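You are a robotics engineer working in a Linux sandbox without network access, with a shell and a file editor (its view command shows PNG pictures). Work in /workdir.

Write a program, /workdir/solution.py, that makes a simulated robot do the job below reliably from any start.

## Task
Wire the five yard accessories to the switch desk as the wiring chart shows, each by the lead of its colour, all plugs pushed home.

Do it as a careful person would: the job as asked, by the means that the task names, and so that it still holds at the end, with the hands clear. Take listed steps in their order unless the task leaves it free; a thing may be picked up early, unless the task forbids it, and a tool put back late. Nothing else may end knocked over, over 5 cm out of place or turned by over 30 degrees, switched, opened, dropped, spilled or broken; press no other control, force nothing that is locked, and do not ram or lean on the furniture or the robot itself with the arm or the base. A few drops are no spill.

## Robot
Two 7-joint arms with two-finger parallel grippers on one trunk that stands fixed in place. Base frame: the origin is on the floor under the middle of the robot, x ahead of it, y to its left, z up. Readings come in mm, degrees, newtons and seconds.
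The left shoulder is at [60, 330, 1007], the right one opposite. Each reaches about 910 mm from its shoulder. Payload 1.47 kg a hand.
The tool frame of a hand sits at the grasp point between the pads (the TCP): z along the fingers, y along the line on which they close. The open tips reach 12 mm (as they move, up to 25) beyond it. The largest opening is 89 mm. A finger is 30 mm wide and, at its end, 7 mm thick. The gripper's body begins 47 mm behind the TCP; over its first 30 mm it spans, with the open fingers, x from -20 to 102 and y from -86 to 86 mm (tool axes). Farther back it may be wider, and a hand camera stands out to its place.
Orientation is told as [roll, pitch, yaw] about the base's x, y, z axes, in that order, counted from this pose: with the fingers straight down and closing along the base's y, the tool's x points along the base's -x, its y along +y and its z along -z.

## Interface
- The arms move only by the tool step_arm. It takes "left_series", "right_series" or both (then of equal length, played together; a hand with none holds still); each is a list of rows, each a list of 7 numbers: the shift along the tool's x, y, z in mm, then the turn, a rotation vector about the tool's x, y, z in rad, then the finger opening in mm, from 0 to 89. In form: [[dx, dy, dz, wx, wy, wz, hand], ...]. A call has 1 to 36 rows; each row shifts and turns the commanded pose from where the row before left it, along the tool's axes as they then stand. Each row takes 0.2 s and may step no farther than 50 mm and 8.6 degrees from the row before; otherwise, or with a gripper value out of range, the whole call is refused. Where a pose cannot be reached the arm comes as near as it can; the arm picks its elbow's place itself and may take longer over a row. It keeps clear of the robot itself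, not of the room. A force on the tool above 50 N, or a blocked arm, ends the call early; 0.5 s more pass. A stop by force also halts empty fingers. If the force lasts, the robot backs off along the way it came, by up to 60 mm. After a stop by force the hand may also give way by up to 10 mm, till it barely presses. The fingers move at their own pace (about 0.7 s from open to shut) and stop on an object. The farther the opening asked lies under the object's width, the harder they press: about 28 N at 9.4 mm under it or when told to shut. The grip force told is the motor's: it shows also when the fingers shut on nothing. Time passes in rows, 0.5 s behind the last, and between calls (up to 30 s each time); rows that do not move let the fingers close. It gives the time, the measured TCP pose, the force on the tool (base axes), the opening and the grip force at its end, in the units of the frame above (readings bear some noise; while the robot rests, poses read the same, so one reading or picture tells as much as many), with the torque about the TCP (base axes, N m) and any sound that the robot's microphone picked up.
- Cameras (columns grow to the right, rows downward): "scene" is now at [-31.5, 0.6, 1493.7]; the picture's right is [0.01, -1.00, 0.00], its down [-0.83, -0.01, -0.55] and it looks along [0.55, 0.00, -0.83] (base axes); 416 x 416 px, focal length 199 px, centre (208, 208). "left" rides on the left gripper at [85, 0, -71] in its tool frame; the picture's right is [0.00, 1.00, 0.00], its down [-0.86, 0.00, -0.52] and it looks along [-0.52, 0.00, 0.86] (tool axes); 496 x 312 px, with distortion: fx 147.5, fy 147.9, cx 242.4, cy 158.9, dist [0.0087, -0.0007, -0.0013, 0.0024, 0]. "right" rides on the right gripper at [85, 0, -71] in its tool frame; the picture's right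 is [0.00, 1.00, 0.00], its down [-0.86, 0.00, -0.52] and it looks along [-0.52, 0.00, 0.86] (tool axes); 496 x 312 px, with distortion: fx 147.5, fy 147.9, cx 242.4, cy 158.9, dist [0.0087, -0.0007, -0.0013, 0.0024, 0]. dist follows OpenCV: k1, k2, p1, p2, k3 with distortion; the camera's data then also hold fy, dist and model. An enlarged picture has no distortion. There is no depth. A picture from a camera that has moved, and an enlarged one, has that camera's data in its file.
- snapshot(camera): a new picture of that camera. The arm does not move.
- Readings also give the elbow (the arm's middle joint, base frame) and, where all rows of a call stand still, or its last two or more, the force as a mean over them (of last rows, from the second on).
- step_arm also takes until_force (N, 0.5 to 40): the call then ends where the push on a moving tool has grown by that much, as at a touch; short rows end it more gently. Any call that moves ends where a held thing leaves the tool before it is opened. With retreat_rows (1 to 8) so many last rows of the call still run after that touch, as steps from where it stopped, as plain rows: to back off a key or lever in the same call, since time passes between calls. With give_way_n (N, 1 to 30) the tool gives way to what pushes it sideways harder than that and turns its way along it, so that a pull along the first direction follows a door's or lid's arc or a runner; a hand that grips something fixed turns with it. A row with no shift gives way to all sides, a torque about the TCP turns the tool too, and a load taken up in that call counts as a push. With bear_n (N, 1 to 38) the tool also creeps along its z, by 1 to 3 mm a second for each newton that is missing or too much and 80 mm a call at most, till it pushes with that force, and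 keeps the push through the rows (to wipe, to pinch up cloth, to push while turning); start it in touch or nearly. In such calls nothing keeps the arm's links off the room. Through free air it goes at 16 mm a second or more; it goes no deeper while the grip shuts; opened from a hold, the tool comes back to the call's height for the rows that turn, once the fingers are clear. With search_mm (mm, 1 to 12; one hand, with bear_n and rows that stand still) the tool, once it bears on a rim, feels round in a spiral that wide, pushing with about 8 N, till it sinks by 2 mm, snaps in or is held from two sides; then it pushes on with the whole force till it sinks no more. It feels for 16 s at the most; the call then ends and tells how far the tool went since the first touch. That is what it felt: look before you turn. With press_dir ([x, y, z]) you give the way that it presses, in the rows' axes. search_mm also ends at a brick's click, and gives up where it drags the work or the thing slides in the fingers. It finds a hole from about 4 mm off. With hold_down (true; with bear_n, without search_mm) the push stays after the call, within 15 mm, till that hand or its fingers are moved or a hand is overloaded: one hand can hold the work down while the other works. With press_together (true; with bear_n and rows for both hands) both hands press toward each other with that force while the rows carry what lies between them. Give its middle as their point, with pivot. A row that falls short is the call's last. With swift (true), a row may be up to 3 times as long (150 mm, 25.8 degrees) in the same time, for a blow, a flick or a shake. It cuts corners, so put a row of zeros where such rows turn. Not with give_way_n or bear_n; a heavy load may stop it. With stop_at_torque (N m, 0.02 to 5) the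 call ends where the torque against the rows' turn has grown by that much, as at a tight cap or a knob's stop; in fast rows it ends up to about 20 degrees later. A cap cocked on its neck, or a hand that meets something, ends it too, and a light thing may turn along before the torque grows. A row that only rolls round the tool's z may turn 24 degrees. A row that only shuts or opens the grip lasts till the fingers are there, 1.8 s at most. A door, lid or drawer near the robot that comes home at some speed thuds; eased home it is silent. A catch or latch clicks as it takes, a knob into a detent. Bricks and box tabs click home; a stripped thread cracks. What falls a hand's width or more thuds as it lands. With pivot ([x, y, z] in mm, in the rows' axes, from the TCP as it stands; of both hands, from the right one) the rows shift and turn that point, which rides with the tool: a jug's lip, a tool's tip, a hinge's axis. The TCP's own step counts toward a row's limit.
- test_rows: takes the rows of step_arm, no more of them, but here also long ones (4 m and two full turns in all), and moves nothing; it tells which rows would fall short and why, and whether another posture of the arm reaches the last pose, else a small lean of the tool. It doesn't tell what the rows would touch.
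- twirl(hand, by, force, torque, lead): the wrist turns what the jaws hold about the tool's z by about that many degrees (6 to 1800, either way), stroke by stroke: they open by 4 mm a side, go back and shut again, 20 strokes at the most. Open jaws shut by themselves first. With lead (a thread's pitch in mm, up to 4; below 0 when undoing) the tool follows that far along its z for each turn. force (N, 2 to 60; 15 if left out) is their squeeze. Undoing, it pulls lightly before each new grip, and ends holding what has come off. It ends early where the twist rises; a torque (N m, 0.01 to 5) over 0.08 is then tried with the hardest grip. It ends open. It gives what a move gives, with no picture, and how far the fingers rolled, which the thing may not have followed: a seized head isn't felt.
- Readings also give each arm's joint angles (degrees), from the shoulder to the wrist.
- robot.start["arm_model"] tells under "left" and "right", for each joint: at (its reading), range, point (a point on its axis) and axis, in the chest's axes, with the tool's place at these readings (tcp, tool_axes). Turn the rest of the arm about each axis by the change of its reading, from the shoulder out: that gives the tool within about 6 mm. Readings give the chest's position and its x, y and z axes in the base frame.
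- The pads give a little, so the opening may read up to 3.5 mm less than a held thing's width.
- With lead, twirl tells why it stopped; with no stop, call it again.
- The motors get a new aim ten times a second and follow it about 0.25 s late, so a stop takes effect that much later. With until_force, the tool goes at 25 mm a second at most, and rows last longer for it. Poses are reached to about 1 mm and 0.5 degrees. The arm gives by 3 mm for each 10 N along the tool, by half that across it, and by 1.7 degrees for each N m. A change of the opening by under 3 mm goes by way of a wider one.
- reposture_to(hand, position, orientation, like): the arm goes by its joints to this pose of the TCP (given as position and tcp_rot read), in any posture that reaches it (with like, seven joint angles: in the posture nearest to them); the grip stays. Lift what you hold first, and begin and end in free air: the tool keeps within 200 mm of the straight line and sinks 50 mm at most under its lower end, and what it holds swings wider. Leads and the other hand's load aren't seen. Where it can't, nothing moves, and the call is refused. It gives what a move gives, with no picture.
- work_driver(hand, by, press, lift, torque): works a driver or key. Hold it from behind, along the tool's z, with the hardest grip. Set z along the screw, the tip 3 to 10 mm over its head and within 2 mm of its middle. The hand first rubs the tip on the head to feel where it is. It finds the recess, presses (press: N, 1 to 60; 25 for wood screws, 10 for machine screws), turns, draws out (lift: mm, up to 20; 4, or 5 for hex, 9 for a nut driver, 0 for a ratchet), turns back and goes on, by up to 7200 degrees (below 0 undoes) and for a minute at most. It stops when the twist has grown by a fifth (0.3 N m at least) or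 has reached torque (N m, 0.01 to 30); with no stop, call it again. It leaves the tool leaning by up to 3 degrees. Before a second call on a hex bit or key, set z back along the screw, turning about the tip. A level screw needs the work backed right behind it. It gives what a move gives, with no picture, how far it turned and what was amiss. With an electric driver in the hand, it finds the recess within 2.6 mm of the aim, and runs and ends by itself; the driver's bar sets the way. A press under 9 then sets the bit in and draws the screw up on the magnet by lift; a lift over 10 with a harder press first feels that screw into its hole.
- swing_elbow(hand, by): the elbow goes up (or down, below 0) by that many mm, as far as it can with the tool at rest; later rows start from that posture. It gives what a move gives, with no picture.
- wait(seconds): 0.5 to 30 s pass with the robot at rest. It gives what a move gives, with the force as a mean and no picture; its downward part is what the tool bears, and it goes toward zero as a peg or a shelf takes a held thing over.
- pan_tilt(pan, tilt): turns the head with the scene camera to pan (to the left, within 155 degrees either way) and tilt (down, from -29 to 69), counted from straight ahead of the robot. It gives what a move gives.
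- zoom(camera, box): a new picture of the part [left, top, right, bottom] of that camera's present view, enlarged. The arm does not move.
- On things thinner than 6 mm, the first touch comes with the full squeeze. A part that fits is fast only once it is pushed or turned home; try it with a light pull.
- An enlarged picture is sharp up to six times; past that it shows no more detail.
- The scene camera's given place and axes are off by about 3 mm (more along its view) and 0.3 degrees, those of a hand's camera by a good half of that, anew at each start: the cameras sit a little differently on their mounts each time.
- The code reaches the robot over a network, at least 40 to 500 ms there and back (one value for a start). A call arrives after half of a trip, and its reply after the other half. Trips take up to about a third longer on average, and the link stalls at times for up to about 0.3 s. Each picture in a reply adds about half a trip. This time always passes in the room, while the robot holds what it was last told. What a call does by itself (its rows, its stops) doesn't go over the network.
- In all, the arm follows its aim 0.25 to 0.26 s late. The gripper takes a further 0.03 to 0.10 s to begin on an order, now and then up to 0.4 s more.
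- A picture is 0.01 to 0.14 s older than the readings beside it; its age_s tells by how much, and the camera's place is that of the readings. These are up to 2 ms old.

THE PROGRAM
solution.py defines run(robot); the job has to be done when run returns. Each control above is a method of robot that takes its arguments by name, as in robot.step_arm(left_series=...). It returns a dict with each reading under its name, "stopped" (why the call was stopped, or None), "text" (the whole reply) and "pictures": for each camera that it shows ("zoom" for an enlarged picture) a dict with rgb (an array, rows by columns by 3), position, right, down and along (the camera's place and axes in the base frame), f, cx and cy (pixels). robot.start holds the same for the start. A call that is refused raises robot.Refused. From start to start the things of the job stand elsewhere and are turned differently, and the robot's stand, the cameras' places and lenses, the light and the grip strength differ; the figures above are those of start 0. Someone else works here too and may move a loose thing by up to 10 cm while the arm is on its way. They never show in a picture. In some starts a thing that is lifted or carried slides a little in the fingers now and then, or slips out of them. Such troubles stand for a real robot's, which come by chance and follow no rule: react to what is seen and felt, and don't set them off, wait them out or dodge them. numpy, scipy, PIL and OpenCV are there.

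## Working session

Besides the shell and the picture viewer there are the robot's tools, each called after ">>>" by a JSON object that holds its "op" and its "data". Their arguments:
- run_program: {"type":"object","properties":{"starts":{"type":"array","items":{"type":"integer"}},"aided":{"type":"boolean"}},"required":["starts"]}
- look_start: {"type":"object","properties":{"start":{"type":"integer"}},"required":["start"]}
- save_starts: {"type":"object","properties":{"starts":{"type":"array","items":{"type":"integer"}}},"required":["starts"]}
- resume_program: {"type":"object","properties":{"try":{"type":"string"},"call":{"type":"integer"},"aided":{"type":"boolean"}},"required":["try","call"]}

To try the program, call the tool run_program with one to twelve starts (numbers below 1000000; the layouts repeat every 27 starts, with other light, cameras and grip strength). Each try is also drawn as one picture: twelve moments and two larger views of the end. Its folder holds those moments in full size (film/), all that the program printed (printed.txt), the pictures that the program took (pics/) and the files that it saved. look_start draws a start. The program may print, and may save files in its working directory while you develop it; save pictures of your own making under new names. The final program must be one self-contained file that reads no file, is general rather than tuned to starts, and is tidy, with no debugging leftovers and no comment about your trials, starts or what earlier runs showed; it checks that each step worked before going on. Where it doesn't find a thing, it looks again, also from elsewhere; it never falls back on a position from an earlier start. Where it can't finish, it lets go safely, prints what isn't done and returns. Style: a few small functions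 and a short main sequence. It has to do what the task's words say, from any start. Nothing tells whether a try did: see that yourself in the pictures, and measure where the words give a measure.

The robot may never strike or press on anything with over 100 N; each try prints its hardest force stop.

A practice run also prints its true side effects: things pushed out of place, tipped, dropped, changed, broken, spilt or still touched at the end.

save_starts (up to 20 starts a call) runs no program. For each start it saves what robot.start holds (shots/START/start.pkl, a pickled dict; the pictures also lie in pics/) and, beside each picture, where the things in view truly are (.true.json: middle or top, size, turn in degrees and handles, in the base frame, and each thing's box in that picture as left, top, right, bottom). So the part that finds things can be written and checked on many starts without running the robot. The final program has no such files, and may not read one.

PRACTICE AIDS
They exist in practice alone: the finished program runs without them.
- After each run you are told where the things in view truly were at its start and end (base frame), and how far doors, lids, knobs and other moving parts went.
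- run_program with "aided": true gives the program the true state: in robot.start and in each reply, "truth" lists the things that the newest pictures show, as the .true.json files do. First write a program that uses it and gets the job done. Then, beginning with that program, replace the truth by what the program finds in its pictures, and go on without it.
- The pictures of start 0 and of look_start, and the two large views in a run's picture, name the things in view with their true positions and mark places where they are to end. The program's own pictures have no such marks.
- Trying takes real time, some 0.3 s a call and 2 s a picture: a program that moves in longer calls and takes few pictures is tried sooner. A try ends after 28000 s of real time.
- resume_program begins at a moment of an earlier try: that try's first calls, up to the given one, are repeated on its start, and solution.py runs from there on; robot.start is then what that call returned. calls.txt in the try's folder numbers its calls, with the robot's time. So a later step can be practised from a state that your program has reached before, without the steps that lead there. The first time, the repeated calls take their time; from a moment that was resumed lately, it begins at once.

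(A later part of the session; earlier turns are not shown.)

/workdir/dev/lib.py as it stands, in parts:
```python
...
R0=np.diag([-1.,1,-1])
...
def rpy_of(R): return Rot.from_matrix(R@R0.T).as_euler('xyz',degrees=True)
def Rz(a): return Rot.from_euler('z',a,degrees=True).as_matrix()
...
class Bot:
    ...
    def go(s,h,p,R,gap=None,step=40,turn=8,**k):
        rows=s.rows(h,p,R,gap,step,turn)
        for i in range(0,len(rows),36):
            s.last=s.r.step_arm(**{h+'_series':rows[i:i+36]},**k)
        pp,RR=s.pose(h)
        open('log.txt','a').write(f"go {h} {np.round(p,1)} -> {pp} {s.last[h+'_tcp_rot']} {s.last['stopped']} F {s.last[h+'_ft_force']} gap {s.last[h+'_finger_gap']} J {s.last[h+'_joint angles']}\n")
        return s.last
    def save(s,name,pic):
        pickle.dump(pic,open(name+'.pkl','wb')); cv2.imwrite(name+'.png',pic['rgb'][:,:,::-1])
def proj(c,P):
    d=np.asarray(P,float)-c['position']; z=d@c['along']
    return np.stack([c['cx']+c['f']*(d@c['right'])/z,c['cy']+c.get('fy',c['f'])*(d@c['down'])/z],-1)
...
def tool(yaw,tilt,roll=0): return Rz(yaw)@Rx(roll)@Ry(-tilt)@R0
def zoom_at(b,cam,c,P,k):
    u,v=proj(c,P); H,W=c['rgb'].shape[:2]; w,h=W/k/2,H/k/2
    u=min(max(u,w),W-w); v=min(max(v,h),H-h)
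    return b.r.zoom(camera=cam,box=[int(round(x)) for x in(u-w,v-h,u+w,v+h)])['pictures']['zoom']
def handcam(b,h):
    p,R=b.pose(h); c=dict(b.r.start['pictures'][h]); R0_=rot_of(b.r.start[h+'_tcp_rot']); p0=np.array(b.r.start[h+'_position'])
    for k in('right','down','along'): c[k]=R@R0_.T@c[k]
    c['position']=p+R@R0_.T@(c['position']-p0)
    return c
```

>>> {"op": "run_program", "data": {"starts": [0]}}

```text
start 0: the program ran to its end; ended at 82 s after 72 calls; force stops 0; side effects: none; picture: runs/006_start0/film.png
truly, at the start (base frame, mm): red lead middle [537.0, -117.0, 743.0]; red plug middle [598.0, -21.0, 746.0], turned 134.0 degrees; red plug middle [634.0, -58.0, 746.0], turned 134.0 degrees; yellow lead middle [384.0, 41.0, 743.0]; yellow plug middle [463.0, 123.0, 746.0], turned 123.0 degrees; yellow plug middle [491.0, 79.0, 746.0], turned 123.0 degrees; green lead middle [617.0, -238.0, 743.0]; green plug middle [649.0, -129.0, 746.0], turned 151.0 degrees; green plug middle [694.0, -155.0, 746.0], turned 151.0 degrees; blue lead middle [527.0, -4.0, 743.0]; blue plug middle [611.0, 73.0, 746.0], turned 119.0 degrees; blue plug middle [636.0, 27.0, 746.0], turned 119.0 degrees; white lead middle [321.0, 93.0, 743.0]; white plug middle [369.0, 197.0, 746.0], turned 142.0 degrees; white plug middle [410.0, 165.0, 746.0], turned 142.0 degrees; door lever middle [361.0, 519.0, 1021.0], turned to -0.0 degrees (shut 0.0, open 40.0)
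truly, at the end (base frame, mm): red lead middle [537.0, -117.0, 743.0]; red plug middle [598.0, -21.0, 746.0], turned 134.0 degrees; red plug middle [634.0, -58.0, 746.0], turned 134.0 degrees; yellow lead middle [384.0, 41.0, 743.0]; yellow plug middle [463.0, 123.0, 746.0], turned 123.0 degrees; yellow plug middle [491.0, 79.0, 746.0], turned 123.0 degrees; green lead middle [617.0, -238.0, 743.0]; green plug middle [649.0, -129.0, 746.0], turned 151.0 degrees; green plug middle [694.0, -155.0, 746.0], turned 151.0 degrees; blue lead middle [527.0, -4.0, 743.0]; blue plug middle [611.0, 73.0, 746.0], turned 119.0 degrees; blue plug middle [636.0, 27.0, 746.0], turned 119.0 degrees; white lead middle [321.0, 93.0, 743.0]; white plug middle [369.0, 197.0, 746.0], turned 142.0 degrees; white plug middle [410.0, 165.0, 746.0], turned 142.0 degrees
truly, parts that move: door lever turns from 0 (shut) to 40 (open) degrees: -0 at the start, -0 to -0 on the way, -0 at the end
252. 800.] [ 0.1 -2.8 -0.5] [-0.2 -2.7 -0.4] [-0.2 -2.7 -0.4] [ 0.   0.  -0.2] 23.9
[446. 252. 800.] [ 0.  -1.8 -0.3] [ 0.  -1.8 -0.4] [-0.  -1.8 -0.4] [ 0.   0.  -0.2] 26.9
[447. 252. 800.] [-0.1 -0.7  0.8] [-0.2 -0.8  0.8] [-0.2 -0.8  0.8] [ 0.   0.  -0.2] 29.9
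[448. 252. 800.] [-0.1 -0.1  0.9] [-0.2 -0.2  0.9] [-0.2 -0.2  0.9] [ 0.   0.  -0.2] 33.0
[447. 252. 800.] [-0.9 -0.1 -0.4] [-0.7 -0.1 -0.3] [-0.7 -0.1 -0.3] [ 0.   0.  -0.2] 36.0
[446. 252. 800.] [-1.  -0.1 -0.3] [-0.9  0.  -0.2] [-0.9 -0.1 -0.2] [ 0.   0.  -0.2] 38.9
[446.  252.5 800. ] [-0.3  0.4 -0.1] [-0.3  0.3 -0.1] [-0.3  0.3 -0.1] [ 0.   0.  -0.2] 42.0
[446. 253. 800.] [-0.3 -0.2 -0.1] [-0.3 -0.2 -0.1] [-0.3 -0.2 -0.1] [ 0.   0.  -0.2] 45.0
[446.  253.5 800. ] [-0.2  0.8 -0.2] [-0.3  0.7 -0.2] [-0.3  0.7 -0.2] [ 0.   0.  -0.2] 48.1
[446. 253. 800.] [ 0.6  0.4 -0.1] [ 0.5  0.4 -0.1] [ 0.5  0.4 -0.1] [ 0.   0.  -0.2] 51.1
[446.  252.5 800. ] [ 0.5  0.9 -0.1] [ 0.5  0.9 -0.1] [ 0.5  0.9 -0.1] [ 0.   0.  -0.2] 54.1
[446.  252.5 800.5] [0.5 0.9 0.2] [0.5 0.9 0.2] [0.5 0.9 0.2] [ 0.   0.  -0.2] 57.0
[446.  252.5 801. ] [ 0.5  0.9 -0.3] [ 0.5  0.9 -0.3] [ 0.5  0.9 -0.3] [ 0.   0.  -0.2] 60.0
[446.  252.5 800.5] [ 0.5  0.9 -0.6] [ 0.5  0.8 -0.6] [ 0.5  0.8 -0.6] [ 0.   0.  -0.2] 63.0
[446.  252.5 800. ] [ 0.5  0.8 -0.1] [ 0.5  0.8 -0.1] [ 0.5  0.8 -0.1] [ 0.   0.  -0.2] 66.0
[446.  252.5 800. ] [ 0.5  0.8 -0.1] [ 0.5  0.8 -0.1] [ 0.5  0.8 -0.1] [ 0.   0.  -0.2] 68.9
[446.  252.5 800. ] [ 0.5  0.8 -0.1] [ 0.5  0.8 -0.1] [ 0.5  0.8 -0.1] [ 0.   0.  -0.2] 71.9
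[445. 400. 800.] [-0.1 -0.8 -0.8] [-0.2 -0.7 -0.4] [-0.2 -0.7 -0.5] [ 0.   0.  -0.2] 77.7
[445. 600. 800.] [0.7 1.7 1.3] [0.4 1.5 0.6] [0.4 1.5 0.6] [-0.   0.1 -0. ] 82.4
t: 82.4
left_position: [740.3, -110.4, 800.6]
left_tcp_rot: [-30.0, 0.1, 45.0]
left_ft_force: [-0.2, 0.6, -0.6]
left_mean force: [-0.16, 0.07, 0.22]
left_ft_torque: [-0.01, -0.01, 0.0]
left_finger_gap: 21.5
left_grasp_force: 0.1
left_joint angles: [38.8, 66.5, -13.5, 53.0, 30.7, 34.2, -119.9]
left_elbow: [296.0, 158.9, 1077.3]
right_position: [365.3, -141.2, 1080.1]
right_tcp_rot: [0.0, 0.0, 0.0]
right_ft_force: [0.2, -0.6, 0.0]
right_mean force: [0.01, 0.23, 0.01]
right_ft_torque: [-0.01, -0.01, 0.04]
right_finger_gap: 89.0
right_grasp_force: 0.1
right_joint angles: [58.4, -25.1, -20.9, 120.8, -8.8, 82.9, -139.5]
right_elbow: [32.6, -403.7, 1291.2]
chest position: [-0.0, -0.1, 1007.0]
chest axes: [[1.0, 0.0, 0.0], [0.0, 1.0, 0.0], [0.0, 0.0, 1.0]]
head pan, tilt: [0.5, 56.5]
```

```bash
cd /workdir; cat >> dev/lib.py <<'E'
N=np.array([1,1,0])/2**.5; S=np.array([1,-1,0])/2**.5; Z=np.array([0,0,1.]); B=np.array([N,S,Z])
np.set_printoptions(suppress=True,precision=1,linewidth=200)
def log(*a): print(*a,file=open('log.txt','a'))
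class Bot2(Bot):
    def meas(s,h): return Bot.pose(s,h)
    def pose(s,h): return s.cmd[h]
    def mv(s,h,p,R,**k):
        r=s.go(h,p,R,**k); s.cmd[h]=(np.array(p,float),R) if not r['stopped'] else s.meas(h); return r
    def fine(s,h,p,R,tol=.4,**k):
        s.mv(h,p,R,**k)
        for i in range(5):
            e=p-s.meas(h)[0]
            if np.linalg.norm(e)<tol: break
            s.mv(h,s.cmd[h][0]+e*.7,R)
    def grip(s,h,g):
        s.gap[h]=g; s.last=s.r.step_arm(**{h+'_series':[[0,0,0,0,0,0,g]]*3}); log('grip',s.last[h+'_finger_gap'],s.last[h+'_grasp_force'])
    def st(s,h,tag=''):
        r=s.last; log(tag,'P',B@r[h+'_position'],r[h+'_tcp_rot'],'F',B@r.get(h+'_mean force',r[h+'_ft_force']),'gap',r[h+'_finger_gap'],r['stopped'],[l for l in r['text'].split('\n') if not l.startswith(('left','right','chest','head','t:'))])
E
cat dev/lib.py > solution.py; cat >> solution.py <<'E'
def run(robot):
    b=Bot2(robot); h='left'
    b.mv('right',[300,-400,1100],R0)
    b.mv(h,N*430+S*300+Z*900,tool(45,0),gap=22)
    P=np.array([491,79,746.]); R=tool(33,0); G=P+R[:,0]*6
    b.mv(h,G+Z*50,R,gap=24)
    b.fine(h,G+Z*22,R)
    b.grip(h,0); b.st(h,'held')
    b.save('a',zoom_at(b,h,handcam(b,h),P,6))
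    b.mv(h,G+Z*60,R); R=tool(45,0)
    dz=22-.5
    T=N*(505.4-28)+S*297+Z*(767+dz)
    b.fine(h,T-N*15,R); b.st(h,'pre')
    b.save('b',zoom_at(b,h,handcam(b,h),T+N*15-Z*dz,6))
    b.fine(h,T-N*2,R); b.st(h,'pre')
    b.save('c',zoom_at(b,h,handcam(b,h),T+N*15-Z*dz,6))
    for i in range(14):
        b.last=robot.step_arm(left_series=[[-1.5,0,0,0,0,0,0]]+[[0]*7]*3); b.st(h,i)
        if -np.array(b.last[h+'_ft_force'])@N>25: break
    b.save('d',zoom_at(b,h,b.r.snapshot(camera=h)['pictures'][h],T+N*15-Z*dz,6))
    for i in range(14):
        b.last=robot.step_arm(left_series=[[1.5,0,0,0,0,0,0]]+[[0]*7]*3); b.st(h,-i)
    b.save('e',zoom_at(b,h,b.r.snapshot(camera=h)['pictures'][h],T+N*15-Z*dz,6))
E
```

```text
(no output)
```

>>> {"op": "run_program", "data": {"starts": [0]}}

```text
start 0: the program ran to its end; ended at 63 s after 58 calls; force stops 0; side effects: yellow lead b is still touched; picture: runs/007_start0/film.png
truly, at the start (base frame, mm): red lead middle [537.0, -117.0, 743.0]; red plug middle [598.0, -21.0, 746.0], turned 134.0 degrees; red plug middle [634.0, -58.0, 746.0], turned 134.0 degrees; yellow lead middle [384.0, 41.0, 743.0]; yellow plug middle [463.0, 123.0, 746.0], turned 123.0 degrees; yellow plug middle [491.0, 79.0, 746.0], turned 123.0 degrees; green lead middle [617.0, -238.0, 743.0]; green plug middle [649.0, -129.0, 746.0], turned 151.0 degrees; green plug middle [694.0, -155.0, 746.0], turned 151.0 degrees; blue lead middle [527.0, -4.0, 743.0]; blue plug middle [611.0, 73.0, 746.0], turned 119.0 degrees; blue plug middle [636.0, 27.0, 746.0], turned 119.0 degrees; white lead middle [321.0, 93.0, 743.0]; white plug middle [369.0, 197.0, 746.0], turned 142.0 degrees; white plug middle [410.0, 165.0, 746.0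], turned 142.0 degrees; door lever middle [361.0, 519.0, 1021.0], turned to -0.0 degrees (shut 0.0, open 40.0)
truly, at the end (base frame, mm): red lead middle [537.0, -117.0, 743.0]; red plug middle [598.0, -21.0, 746.0], turned 134.0 degrees; red plug middle [634.0, -58.0, 746.0], turned 134.0 degrees; yellow lead middle [448.0, 41.0, 748.0]; yellow plug middle [463.0, 123.0, 746.0], turned 124.0 degrees; yellow plug middle [550.0, 131.0, 769.0], turned 135.0 degrees; green lead middle [617.0, -238.0, 743.0]; blue lead middle [527.0, -4.0, 743.0]; blue plug middle [611.0, 73.0, 746.0], turned 119.0 degrees; blue plug middle [636.0, 27.0, 746.0], turned 119.0 degrees; white lead middle [321.0, 93.0, 743.0]; white plug middle [369.0, 197.0, 746.0], turned 142.0 degrees; white plug middle [410.0, 165.0, 746.0], turned 142.0 degrees
truly, parts that move: door lever turns from 0 (shut) to 40 (open) degrees: -0 at the start, -0 to -0 on the way, -0 at the end
```

```bash
cd /workdir; cat > dev/mont.py <<'E'
import sys,cv2,numpy as np,glob
# usage: mont.py cols scale files...
cols=int(sys.argv[1]); sc=float(sys.argv[2]); fs=sys.argv[3:]
ims=[cv2.imread(f) for f in fs]; H=max(i.shape[0] for i in ims); W=max(i.shape[1] for i in ims)
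out=np.zeros((H*((len(ims)+cols-1)//cols),W*cols,3),np.uint8)
for k,(i,f) in enumerate(zip(ims,fs)):
    i=i.copy(); cv2.putText(i,f.split('/')[-1][:-4],(3,14),0,.5,(0,255,255),1)
    out[k//cols*H:k//cols*H+i.shape[0],k%cols*W:k%cols*W+i.shape[1]]=i
cv2.imwrite('/workdir/dev/m.png',cv2.resize(out,None,fx=sc,fy=sc,interpolation=cv2.INTER_AREA if sc<1 else cv2.INTER_CUBIC))
E
cd $(ls -d runs/* | tail -1); grep -v '^go' log.txt | cut -c1-220; python3 ../../dev/mont.py 3 1 a.png b.png c.png d.png e.png film/11*
```

```text
grip 13.2 27.8
held P [396.5 290.7 767.4] [0.1, -0.2, 33.1] F [-0.1  0.   0. ] gap 13.2 None []
pre P [462.3 297.4 789.5] [-0.1, 0.1, 44.8] F [-0.1 -0.7  0.4] gap 12.7 None []
pre P [475.7 296.3 788.7] [-0.1, 0.1, 44.8] F [-0.6 -0.1 -0.7] gap 12.7 None []
0 P [476.4 297.1 788.5] [-0.1, 0.1, 44.8] F [ 0.2 -0.1 -0.1] gap 12.7 None []
1 P [477.9 297.  789. ] [-0.1, 0.1, 44.8] F [ 0.1 -0.2 -0.4] gap 12.7 None []
2 P [480.1 296.1 789.9] [-0.1, 0.1, 44.8] F [ 0.1  0.1 -0.1] gap 12.7 None []
3 P [480.8 296.7 788.9] [-0.2, 0.3, 44.7] F [-1.1  1.5 -1.7] gap 12.7 None []
4 P [482.  296.8 789. ] [-0.1, 0.2, 44.8] F [-1.9  0.3 -1.2] gap 12.7 None []
5 P [483.  296.9 788.9] [0.0, 0.2, 44.8] F [-3.3 -1.2  0.4] gap 12.7 None []
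6 P [483.5 296.8 788.9] [0.0, 0.3, 44.7] F [-4.6 -0.7  1.1] gap 12.7 None []
7 P [483.9 296.7 788.9] [0.0, 0.3, 44.7] F [-4.5 -0.6  0.7] gap 12.7 None []
8 P [484.3 296.8 789. ] [0.1, 0.4, 44.7] F [-5.3 -0.9 -0.2] gap 12.7 None []
9 P [485.  296.9 789.2] [0.1, 0.5, 44.7] F [-7.6 -1.5  0.8] gap 12.7 None []
10 P [485.6 297.1 789.2] [0.2, 0.6, 44.8] F [-8.8 -3.4  1.4] gap 12.7 None []
11 P [486.5 296.8 788.9] [0.1, 0.6, 44.6] F [-10.7  -2.6   2.9] gap 12.7 None []
12 P [490.4 296.9 789. ] [0.0, 0.5, 44.6] F [-8.1 -1.3  1.7] gap 12.7 None ['heard: snap']
13 P [490.4 297.  789. ] [0.1, 0.6, 44.6] F [-9.1 -0.9  0.5] gap 12.7 None []
0 P [490.4 297.  789. ] [0.1, 0.6, 44.7] F [-8.7 -2.4  0.7] gap 12.7 None []
-1 P [490.4 296.9 789. ] [0.0, 0.4, 44.7] F [-5.2  0.3 -1.1] gap 12.7 None []
-2 P [490.4 297.1 788.9] [0.0, 0.4, 44.8] F [-4.4 -0.6 -0.6] gap 12.7 None []
-3 P [490.4 296.9 788.9] [-0.1, 0.4, 44.8] F [-3.4  1.  -1.4] gap 12.7 None []
-4 P [490.3 297.  788.9] [-0.2, 0.2, 44.8] F [ 1.3  2.5 -3.4] gap 12.7 None []
-5 P [490.2 296.9 788.9] [-0.2, 0.1, 44.9] F [ 3.8  3.6 -5.9] gap 12.7 None []
-6 P [490.2 296.9 788.8] [-0.3, -0.1, 44.9] F [ 5.2  3.1 -4.6] gap 12.7 None []
-7 P [490.1 296.9 788.8] [-0.3, -0.2, 45.0] F [ 7.   3.6 -5.2] gap 12.7 None []
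-8 P [488.9 297.  788.7] [-0.3, -0.2, 45.2] F [ 8.3  4.1 -5.7] gap 12.7 None []
-9 P [487.1 296.8 788.8] [-0.3, -0.2, 45.1] F [ 7.9  4.7 -6.2] gap 12.7 None []
-10 P [479.8 297.1 789.8] [0.0, 0.1, 45.0] F [ 2.5  1.2 -2.2] gap 12.7 None ['heard: pop']
-11 P [478.6 296.8 789.6] [0.0, 0.1, 45.0] F [-0.1 -0.2  0.1] gap 12.7 None []
-12 P [476.3 296.3 789.7] [0.0, 0.1, 45.0] F [ 0.1 -0.3 -0.2] gap 12.7 None []
-13 P [474.8 296.3 789.3] [0.0, 0.1, 45.0] F [-0.1  0.4 -0.3] gap 12.7 None []
```

View /workdir/dev/m.png

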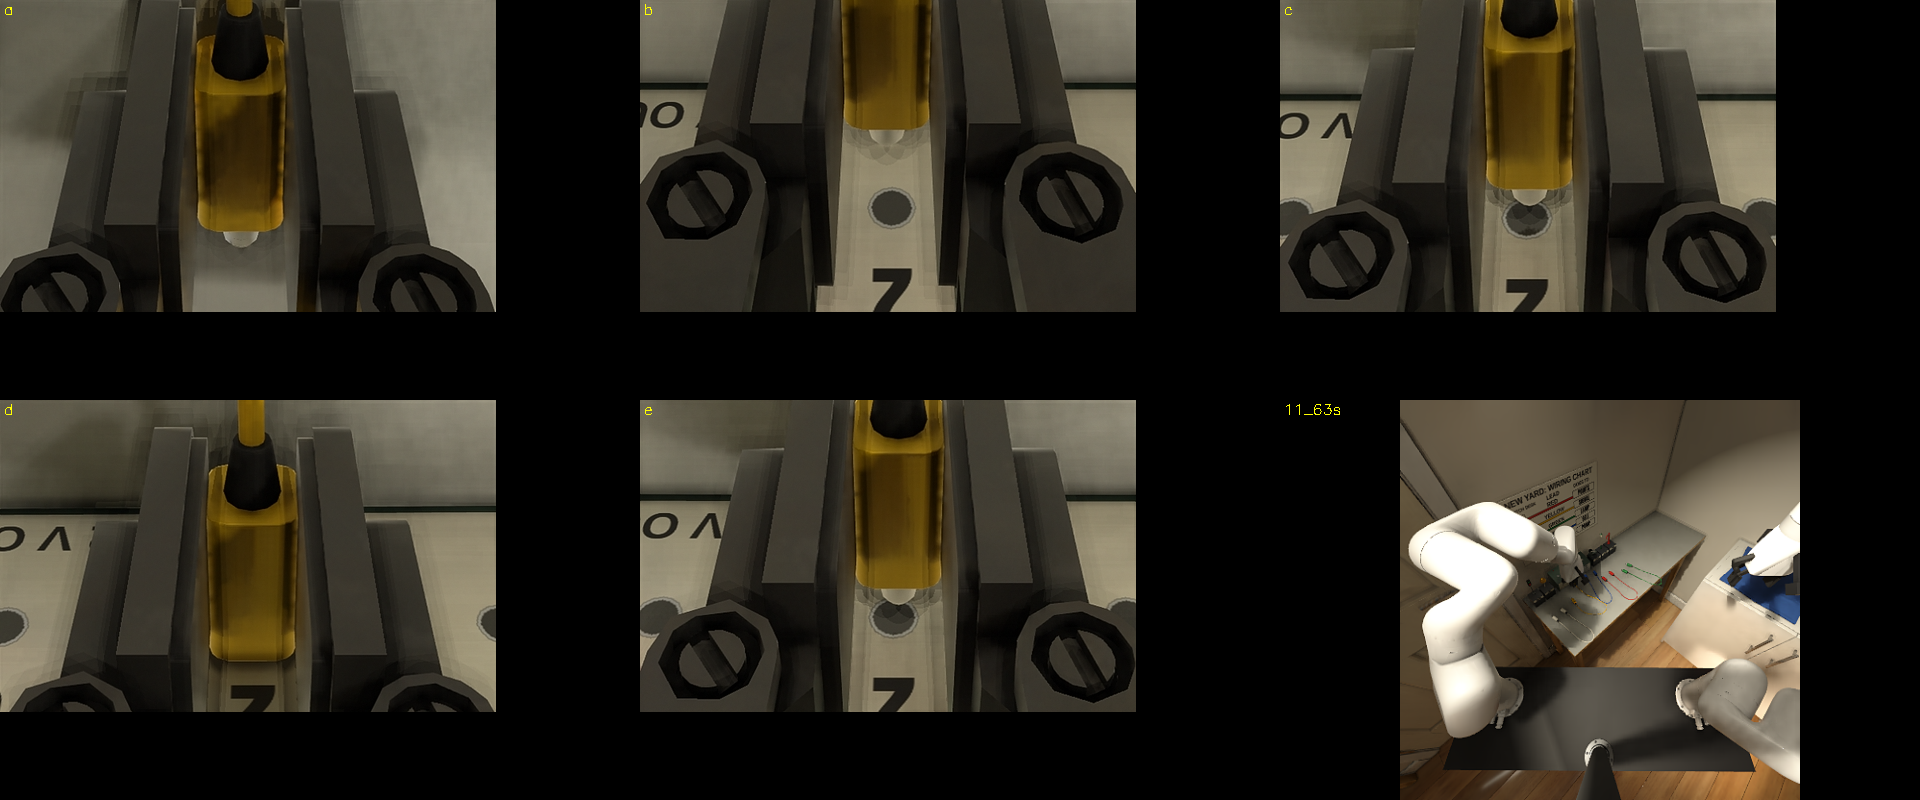

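```bash
cd /workdir; cat dev/lib.py > solution.py; cat >> solution.py <<'E'
def run(robot):
    b=Bot2(robot); h='left'
    b.mv('right',[300,-400,1100],R0)
    b.mv(h,N*430+S*300+Z*900,tool(45,0),gap=22)
    P=np.array([491,79,746.]); R=tool(33,0); G=P+R[:,0]*6
    b.mv(h,G+Z*50,R,gap=24)
    b.fine(h,G+Z*22,R)
    b.grip(h,0); b.st(h,'held')
    b.mv(h,G+Z*60,R); R=tool(45,0)
    T=N*477+S*297+Z*788.7
    b.mv(h,T-N*10,R)
    k=0
    for mode,offs in (('push',[(0,0),(1.2,0),(-1.2,0),(0,1.2),(0,-1.2),(2.4,0),(-2.4,0),(0,2.4),(0,-2.4)]),('search',[(0,0),(3.5,0),(0,3.5),(0,-3.5),(-4,4)])):
      for ds,dz in offs:
        b.fine(h,T+S*ds+Z*dz,R); b.st(h,f'--- {mode} {ds} {dz}'); t0=b.last['t']
        if mode=='push':
            b.last=robot.step_arm(left_series=[[-2,0,0,0,0,0,0]]*18,until_force=16)
        else:
            b.last=robot.step_arm(left_series=[[0]*7]*3,bear_n=16,search_mm=6,press_dir=[-1,0,0])
        b.st(h,round(b.last['t']-t0,1))
        b.last=robot.step_arm(left_series=[[3,0,0,0,0,0,0]]*10); b.st(h,'out')
        b.cmd[h]=(b.meas(h)[0],R)
        b.save(f'k{k:02}',zoom_at(b,h,handcam(b,h),b.meas(h)[0]+N*8-Z*21,6)); k+=1
E
```

```text
(no output)
```

>>> {"op": "run_program", "data": {"starts": [0]}}

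```text
start 0: the program ran to its end; ended at 172 s after 129 calls; force stops 0; side effects: yellow lead b is still touched; picture: runs/008_start0/film.png
truly, at the start (base frame, mm): red lead middle [537.0, -117.0, 743.0]; red plug middle [598.0, -21.0, 746.0], turned 134.0 degrees; red plug middle [634.0, -58.0, 746.0], turned 134.0 degrees; yellow lead middle [384.0, 41.0, 743.0]; yellow plug middle [463.0, 123.0, 746.0], turned 123.0 degrees; yellow plug middle [491.0, 79.0, 746.0], turned 123.0 degrees; green lead middle [617.0, -238.0, 743.0]; green plug middle [649.0, -129.0, 746.0], turned 151.0 degrees; green plug middle [694.0, -155.0, 746.0], turned 151.0 degrees; blue lead middle [527.0, -4.0, 743.0]; blue plug middle [611.0, 73.0, 746.0], turned 119.0 degrees; blue plug middle [636.0, 27.0, 746.0], turned 119.0 degrees; white lead middle [321.0, 93.0, 743.0]; white plug middle [369.0, 197.0, 746.0], turned 142.0 degrees; white plug middle [410.0, 165.0, 746.0], turned 142.0 degrees; door lever middle [361.0, 519.0, 1021.0], turned to -0.0 degrees (shut 0.0, open 40.0)
truly, at the end (base frame, mm): red lead middle [537.0, -117.0, 743.0]; red plug middle [598.0, -21.0, 746.0], turned 134.0 degrees; red plug middle [634.0, -58.0, 746.0], turned 134.0 degrees; yellow lead middle [458.0, 24.0, 754.0]; yellow plug middle [465.0, 126.0, 746.0], turned 147.0 degrees; yellow plug middle [537.0, 118.0, 777.0], turned 133.0 degrees; green lead middle [617.0, -238.0, 743.0]; blue lead middle [527.0, -4.0, 743.0]; blue plug middle [611.0, 73.0, 746.0], turned 119.0 degrees; blue plug middle [636.0, 27.0, 746.0], turned 119.0 degrees; white lead middle [321.0, 93.0, 743.0]; white plug middle [369.0, 197.0, 746.0], turned 142.0 degrees; white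 plug middle [410.0, 165.0, 746.0], turned 142.0 degrees
truly, parts that move: door lever turns from 0 (shut) to 40 (open) degrees: -0 at the start, -0 to -0 on the way, -0 at the end
```

```bash
cd /workdir; cd $(ls -d runs/* | tail -1); grep -v '^go' log.txt | grep -v '^out' | sed 's/the commanded pose now lies.*got//; s/(left hand): the force on the tool changed by as much as was asked//' | cut -c1-330; python3 ../../dev/mont.py 4 .6 k00.png k05.png k08.png k13.png
```

```text
grip 13.0 28.3
held P [396.5 290.8 767.3] [-0.1, -0.1, 33.1] F [ 0.1  0.1 -0. ] gap 13.0 None []
--- push 0 0 P [477.2 297.2 788.8] [0.2, 0.0, 44.9] F [0.2 0.4 0.5] gap 13.0 None []
3.3 P [490.2 297.1 788.9] [0.3, 0.3, 44.8] F [-2.2 -1.3  1.1] gap 13.0 stopped in row 13 ; "]
--- push 1.2 0 P [477.2 297.8 788.9] [0.1, 0.0, 44.9] F [-0.1 -0.4  0. ] gap 13.0 None []
3.5 P [490.4 297.1 789. ] [0.4, 0.6, 44.7] F [-1.8 -1.8 -2.2] gap 13.0 stopped in row 14 ; "]
--- push -1.2 0 P [476.9 295.9 788.5] [0.0, 0.1, 45.0] F [-0.1  0.8 -0.7] gap 12.8 None []
3.3 P [490.4 296.8 789. ] [0.0, 0.5, 44.6] F [-1.8  1.7 -0.1] gap 12.8 stopped in row 14 ; "]
--- push 0 1.2 P [477.1 296.1 789.8] [0.0, -0.2, 45.1] F [-0.8  0.1 -0.1] gap 12.8 None []
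3.4 P [490.2 296.9 789.4] [0.0, 0.5, 44.6] F [-1.1  1.1 -1.5] gap 12.8 stopped in row 14 ; "]
--- push 0 -1.2 P [476.7 296.8 787.9] [0.0, 0.0, 44.9] F [-0.1  0.1 -0.2] gap 12.8 None []
3.4 P [490.4 297.  789.3] [0.3, 0.3, 44.8] F [-1.4 -1.8  1.2] gap 13.1 stopped in row 14 ; "]
--- push 2.4 0 P [476.8 299.6 788.5] [0.0, 0.0, 44.8] F [ 0.1 -0.   0. ] gap 12.6 None []
2.5 P [488.3 297.3 788.9] [0.4, 0.0, 45.0] F [5.6 0.4 0.1] gap 13.6 stopped in row 10 ; "]
--- push -2.4 0 P [477.3 295.1 789. ] [0.0, -0.1, 45.0] F [-0.5  0.2  0. ] gap 12.8 None []
3.3 P [490.3 296.7 788.9] [-0.2, 0.2, 44.6] F [-0.   3.   0.8] gap 12.8 stopped in row 13 ; "]
--- push 0 2.4 P [477.6 297.  791. ] [0.0, 0.0, 45.0] F [-1.4  0.1 -1.1] gap 12.8 None []
3.6 P [490.5 296.8 790.1] [0.0, 0.8, 44.8] F [ 0.   3.4 -2.4] gap 12.8 stopped in row 15 ; "]
--- push 0 -2.4 P [477.9 297.5 786.7] [0.0, 0.1, 44.8] F [-0.4  0.6  0. ] gap 12.8 None []
2.3 P [482.5 297.1 789. ] [0.2, 0.3, 44.7] F [-1.9 -1.6  3.6] gap 12.8 stopped in row 8 ; "]
--- search 0 0 P [477.4 296.9 789. ] [-0.2, -0.1, 45.1] F [-0.  -0.4 -0.4] gap 12.8 None []
3.7 P [491.3 297.3 790. ] [0.9, 2.1, 44.7] F [-7.1 -0.8  1.5] gap 12.8 stopped in row 3 (left hand): it sank and bears again, or is held from two sides; the commanded pose is now the measured one ['the left tool went since the first touch: [5.3, 5.0, 0.9]', 'heard: snap', 'stopped in row 3 (left hand): it sank and bears again, o
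--- search 3.5 0 P [477.1 301.3 787.5] [0.9, 2.1, 44.6] F [ 0.3 -0.1  1. ] gap 12.8 None []
5.8 P [491.4 297.4 790.3] [1.7, 3.5, 44.7] F [-7.2 -1.1  1. ] gap 12.8 stopped in row 3 (left hand): it sank and bears again, or is held from two sides; the commanded pose is now the measured one ['the left tool went since the first touch: [3.8, 9.3, 3.3]', 'heard: snap', 'stopped in row 3 (left hand): it sank and bears again, o
--- search 0 3.5 P [476.9 297.6 792.2] [1.7, 3.5, 44.7] F [ 0.4 -0.2  0.1] gap 12.8 None []
3.7 P [491.9 297.9 791.1] [2.6, 5.3, 44.6] F [-6.3 -0.9  1.5] gap 12.8 stopped in row 3 (left hand): it sank and bears again, or is held from two sides; the commanded pose is now the measured one ['the left tool went since the first touch: [5.0, 4.5, 0.4]', 'heard: snap', 'stopped in row 3 (left hand): it sank and bears again, o
--- search 0 -3.5 P [476.4 297.  785.6] [2.6, 5.3, 44.5] F [ 1.6 -0.5  0.1] gap 12.8 None []
9.8 P [490.1 298.3 791.9] [4.3, 7.0, 44.5] F [-7.5 -0.6  0.3] gap 12.8 stopped in row 3 (left hand): it sank and bears again, or is held from two sides; the commanded pose is now the measured one ['the left tool went since the first touch: [5.0, 4.5, 7.6]', 'stopped in row 3 (left hand): it sank and bears again, or is held from 
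--- search -4 4 P [478.2 292.8 793.3] [4.3, 7.1, 44.5] F [ 1.   0.1 -0.8] gap 12.8 None []
6.5 P [489.9 298.7 793.6] [4.9, 10.0, 44.2] F [-7.2 -0.   0.2] gap 12.8 stopped in row 3 (left hand): it sank and bears again, or is held from two sides; the commanded pose is now the measured one ['the left tool went since the first touch: [7.5, 0.6, 1.9]', 'stopped in row 3 (left hand): it sank and bears again, or is held from
```

View /workdir/dev/m.png

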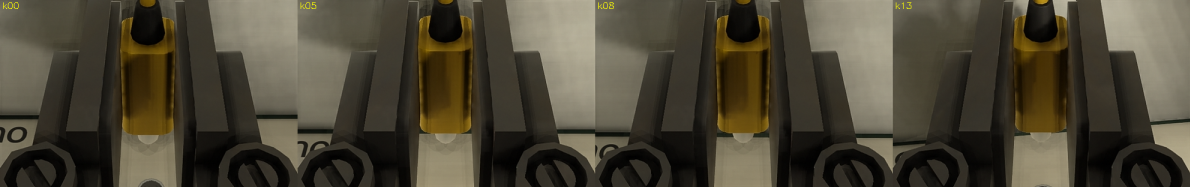

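```bash
cd /workdir; cat dev/lib.py > solution.py; cat >> solution.py <<'E'
SOCK=dict(SIG=123,BELL=183,d1=259,d2=297,d3=335,d4=373,d5=411,PTS=487,LAMP=547,PUMP=607)
PARK={'left':(np.array([230,330,1080.]),tool(20,0)),'right':(np.array([400,-420,1000.]),tool(45,0))}
def look(b,k):
    c=b.r.snapshot(camera='scene')['pictures']['scene'] if k==0 else b.c
    b.c=c
    u,v=proj(c,N*400+S*365+Z*750); w=c['f']*.36
    r=b.r.zoom(camera='scene',box=[int(u-w),int(v-w),int(u+w),int(v+w)]); z=r['pictures']['zoom']; z['truth']=r['truth']; b.save(f'L{k:02}',z)
    return r['truth']
def job(b,h,k,col,which,sock,tilt=0,roll=0,lift=50):
    T=look(b,k); T=T['things'] if isinstance(T,dict) else T
    ps=[t for t in T if t['name']==col+' plug' and not(t['centre'][2]>760 and t['centre']@N>490)]
    ps.sort(key=lambda t:t['centre']@S); t=ps[which]; log(col,t)
    yaw=(t['yaw']-90+45)%180-45; P=np.array(t['centre']); R=tool(yaw,tilt); a=Rz(yaw)[:,0]
    ct,st=np.cos(np.radians(tilt)),np.sin(np.radians(tilt))
    G=P-a*(15*ct+25*st-9); G[2]=740+25*ct+15*st+(2 if tilt==0 else 1)
    b.mv(h,G+Z*130,R,gap=24); b.mv(h,G+Z*40,R)
    r=b.r.snapshot(camera=h); z=zoom_at(b,h,r['pictures'][h],P,3); z['truth']=r['truth']; b.save(f'H{k:02}',z)
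    b.fine(h,G,R,tol=.8); b.grip(h,0); off=R.T@(np.r_[P[:2],746.5]-b.meas(h)[0]); off[1]=0
    b.mv(h,G+Z*lift,R)
    R=tool(45,tilt,-roll); T=N*484+S*SOCK[sock]+Z*767.5-R@off
    b.mv(h,T-N*30+Z*(lift-20),R,step=25); b.mv(h,T-N*8,R); b.fine(h,T,R,tol=.7); b.st(h,'pre')
    b.save(f'P{k:02}',zoom_at(b,h,handcam(b,h),T+R@off+N*6,6))
    d=R.T@N
    for i in range(2):
        b.last=b.r.step_arm(**{h+'_series':[[*(d*2),0,0,0,0]]*18},until_force=18); log(b.last['text'].split('\n')[-3:], B@(b.last[h+'_position']+R@off))
    b.cmd[h]=(b.meas(h)[0],R)
    b.grip(h,22); b.mv(h,b.cmd[h][0]-R[:,2]*40-N*8,R); b.mv(h,b.cmd[h][0]+Z*120-N*30,R)
    b.mv(h,*PARK[h])
def run(robot):
    b=Bot2(robot)
    b.mv('left',*PARK['left'])
    p,R=PARK['right']; b.mv('right',p,R0)
    b.last=robot.reposture_to(hand='right',position=list(p),orientation=list(rpy_of(R)),like=[20,0,0,100,0,70,140]); b.cmd['right']=(p,R); log(b.last['right_joint angles'])
    robot.pan_tilt(pan=8,tilt=52)
    for k,j in enumerate([('left','white',1,'d5',0,0,90),('left','white',0,'PUMP',0,30,120),('left','yellow',1,'d2'),('left','yellow',0,'SIG'),('left','blue',0,'BELL'),('left','blue',0,'d4'),('left','red',0,'d1'),('left','red',0,'PTS'),('right','green',0,'d3',15),('right','green',0,'LAMP',15)]):
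        try: job(b,j[0],k,*j[1:])
        except IndexError: log('missing',j)
    look(b,10)
E
```

```text
(no output)
```

>>> {"op": "run_program", "data": {"starts": [0], "aided": true}}

```text
start 0: the program ran to its end; ended at 316 s after 245 calls; force stops 1, the hardest at 50 N; side effects: none; picture: runs/009_start0/film.png
truly, at the start (base frame, mm): red lead middle [537.0, -117.0, 743.0]; red plug middle [598.0, -21.0, 746.0], turned 134.0 degrees; red plug middle [634.0, -58.0, 746.0], turned 134.0 degrees; yellow lead middle [384.0, 41.0, 743.0]; yellow plug middle [463.0, 123.0, 746.0], turned 123.0 degrees; yellow plug middle [491.0, 79.0, 746.0], turned 123.0 degrees; green lead middle [617.0, -238.0, 743.0]; green plug middle [649.0, -129.0, 746.0], turned 151.0 degrees; green plug middle [694.0, -155.0, 746.0], turned 151.0 degrees; blue lead middle [527.0, -4.0, 743.0]; blue plug middle [611.0, 73.0, 746.0], turned 119.0 degrees; blue plug middle [636.0, 27.0, 746.0], turned 119.0 degrees; white lead middle [321.0, 93.0, 743.0]; white plug middle [369.0, 197.0, 746.0], turned 142.0 degrees; white plug middle [410.0, 165.0, 746.0], turned 142.0 degrees; door lever middle [361.0, 519.0, 1021.0], turned to -0.0 degrees (shut 0.0, open 40.0)
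truly, at the end (base frame, mm): red lead middle [545.0, 25.0, 754.0]; red plug middle [535.0, 168.0, 768.0], turned 135.0 degrees; red plug middle [696.0, 7.0, 768.0], turned 135.0 degrees; yellow lead middle [425.0, 130.0, 749.0]; yellow plug middle [435.0, 261.0, 767.0], turned 135.0 degrees; yellow plug middle [562.0, 142.0, 768.0], turned 135.0 degrees; green lead middle [560.0, -38.0, 748.0]; green plug middle [588.0, 115.0, 768.0], turned 135.0 degrees; green plug middle [693.0, -141.0, 746.0], turned 62.0 degrees; blue lead middle [462.0, 90.0, 748.0]; blue plug middle [481.0, 222.0, 768.0], turned 135.0 degrees; blue plug middle [608.0, 78.0, 746.0], turned 106.0 degrees; white lead middle [576.0, 100.0, 788.0]; white plug middle [665.0, -9.0, 746.0], turned 59.0 degrees; white plug middle [496.0, 82.0, 750.0], turned 32.0 degrees; door lever middle [361.0, 519.0, 1021.0], turned to -0.0 degrees (shut 0.0, open 40.0)
truly, parts that move: door lever turns from 0 (shut) to 40 (open) degrees: -0 at the start, -0 to -0 on the way, -0 at the end; door turns from 0 (shut) to 100 (open) degrees: 0 at the start, 0 to 0 on the way, 0 at the end
```

```bash
cd /workdir; cd $(ls -d runs/* | tail -1); grep -v '^go' log.txt | sed 's/the commanded pose now lies on the row.s line, as far along as the tool got//g; s/the force on the tool changed by as much as was asked//g; s/.chest axes[^h]*head pan, tilt: [^]]*]//' | cut -c1-170 | grep -v '^pre' | head -50; python3 ../../dev/mont.py 4 1 L*.png
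```

```text
[0.8, -25.0, -13.4, 134.9, -6.1, 69.4, 125.7]
white {'name': 'white plug', 'centre': [410.0, 165.0, 746.0], 'size': [13.0, 13.0, 45.0], 'yaw': 142.0, 'tilt': 90, 'foot_top_z': [740.0, 753.0]}
grip 13.3 27.9
['head pan, tilt: [8.0, 51.9]', 'heard: snap', "stopped in row 13 (left hand): ; "] [497.9 411.2 767.5]
[', "stopped in row 9 (left hand): ; "] [498.2 411.1 767.6]
grip 22.2 0.1
white {'name': 'white plug', 'centre': [380.0, 193.0, 746.0], 'size': [13.0, 13.0, 45.0], 'yaw': -160.0, 'tilt': 90, 'foot_top_z': [740.0, 753.0]}
grip 12.9 27.8
[', "stopped in row 11 (left hand): ; "] [488.9 607.6 766.5]
[', "stopped in row 9 (left hand): ; "] [489.3 607.4 766.3]
grip 21.9 0.0
yellow {'name': 'yellow plug', 'centre': [491.0, 79.0, 746.0], 'size': [13.0, 13.0, 45.0], 'yaw': 123.0, 'tilt': 90, 'foot_top_z': [740.0, 753.0]}
grip 13.1 27.7
['head pan, tilt: [8.0, 51.9]', 'heard: snap', "stopped in row 14 (left hand): ; "] [497.1 297.  767.8]
[', "stopped in row 9 (left hand): ; "] [497.2 296.9 767.9]
grip 22.1 0.2
yellow {'name': 'yellow plug', 'centre': [463.0, 123.0, 746.0], 'size': [13.0, 13.0, 45.0], 'yaw': 123.0, 'tilt': 90, 'foot_top_z': [740.0, 753.0]}
grip 13.1 27.7
[', "stopped in row 10 (left hand): ; "] [491.2 122.8 767.4]
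[', "stopped in row 6 (left hand): ; "] [492.  122.5 767.2]
grip 22.0 0.0
blue {'name': 'blue plug', 'centre': [611.0, 73.0, 746.0], 'size': [13.0, 13.0, 45.0], 'yaw': 119.0, 'tilt': 90, 'foot_top_z': [740.0, 753.0]}
grip 13.3 27.8
['head pan, tilt: [8.0, 51.9]', 'heard: snap', "stopped in row 13 (left hand): ; "] [497.8 182.9 768. ]
[', "stopped in row 8 (left hand): ; "] [497.9 182.9 768.1]
grip 22.3 0.1
blue {'name': 'blue plug', 'centre': [635.0, 30.0, 746.0], 'size': [13.0, 13.0, 45.0], 'yaw': 92.0, 'tilt': 90, 'foot_top_z': [740.0, 753.0]}
grip 13.4 26.3
[', "stopped in row 10 (left hand): ; "] [486.8 373.8 767.7]
[', "stopped in row 9 (left hand): ; "] [486.8 374.1 768.9]
grip 22.0 0.1
red {'name': 'red plug', 'centre': [598.0, -22.0, 746.0], 'size': [13.0, 13.0, 45.0], 'yaw': 138.0, 'tilt': 90, 'foot_top_z': [740.0, 753.0]}
grip 13.1 28.4
['head pan, tilt: [8.0, 51.9]', 'heard: snap', "stopped in row 12 (left hand): ; "] [496.3 259.4 767.8]
[', "stopped in row 7 (left hand): ; "] [496.3 259.4 767.8]
grip 21.8 0.0
red {'name': 'red plug', 'centre': [634.0, -54.0, 746.0], 'size': [13.0, 13.0, 45.0], 'yaw': 83.0, 'tilt': 90, 'foot_top_z': [740.0, 753.0]}
grip 13.2 28.0
['heard: snap', 'stops so far: 1, the hardest at 50 N', "stopped in row 14 (left hand): ; "] [496.7 487.  768.2]
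['head pan, tilt: [8.0, 51.9]', 'stops so far: 1, the hardest at 50 N', "stopped in row 8 (left hand): ; "] [496.7 487.  768.1]
grip 22.1 0.1
green {'name': 'green plug', 'centre': [649.0, -129.0, 746.0], 'size': [13.0, 13.0, 45.0], 'yaw': 151.0, 'tilt': 90, 'foot_top_z': [740.0, 753.0]}
grip 13.0 28.0
['heard: snap', 'stops so far: 1, the hardest at 50 N', "stopped in row 11 (right hand): ; "] [497.7 335.  768. ]
['head pan, tilt: [8.0, 51.9]', 'stops so far: 1, the hardest at 50 N', "stopped in row 6 (right hand): ; "] [497.8 335.  768. ]
grip 21.9 0.0
green {'name': 'green plug', 'centre': [692.0, -145.0, 746.0], 'size': [13.0, 13.0, 45.0], 'yaw': 66.0, 'tilt': 90, 'foot_top_z': [740.0, 753.0]}
grip 0.0 22.3
['head pan, tilt: [8.0, 51.9]', 'stops so far: 1, the hardest at 50 N', "stopped in row 18 (right hand): ; "] [513.4 541.  766.6]
['head pan, tilt: [8.0, 51.9]', 'stops so far: 1, the hardest at 50 N', "stopped in row 5 (right hand): ; "] [513.4 541.5 766.5]
```

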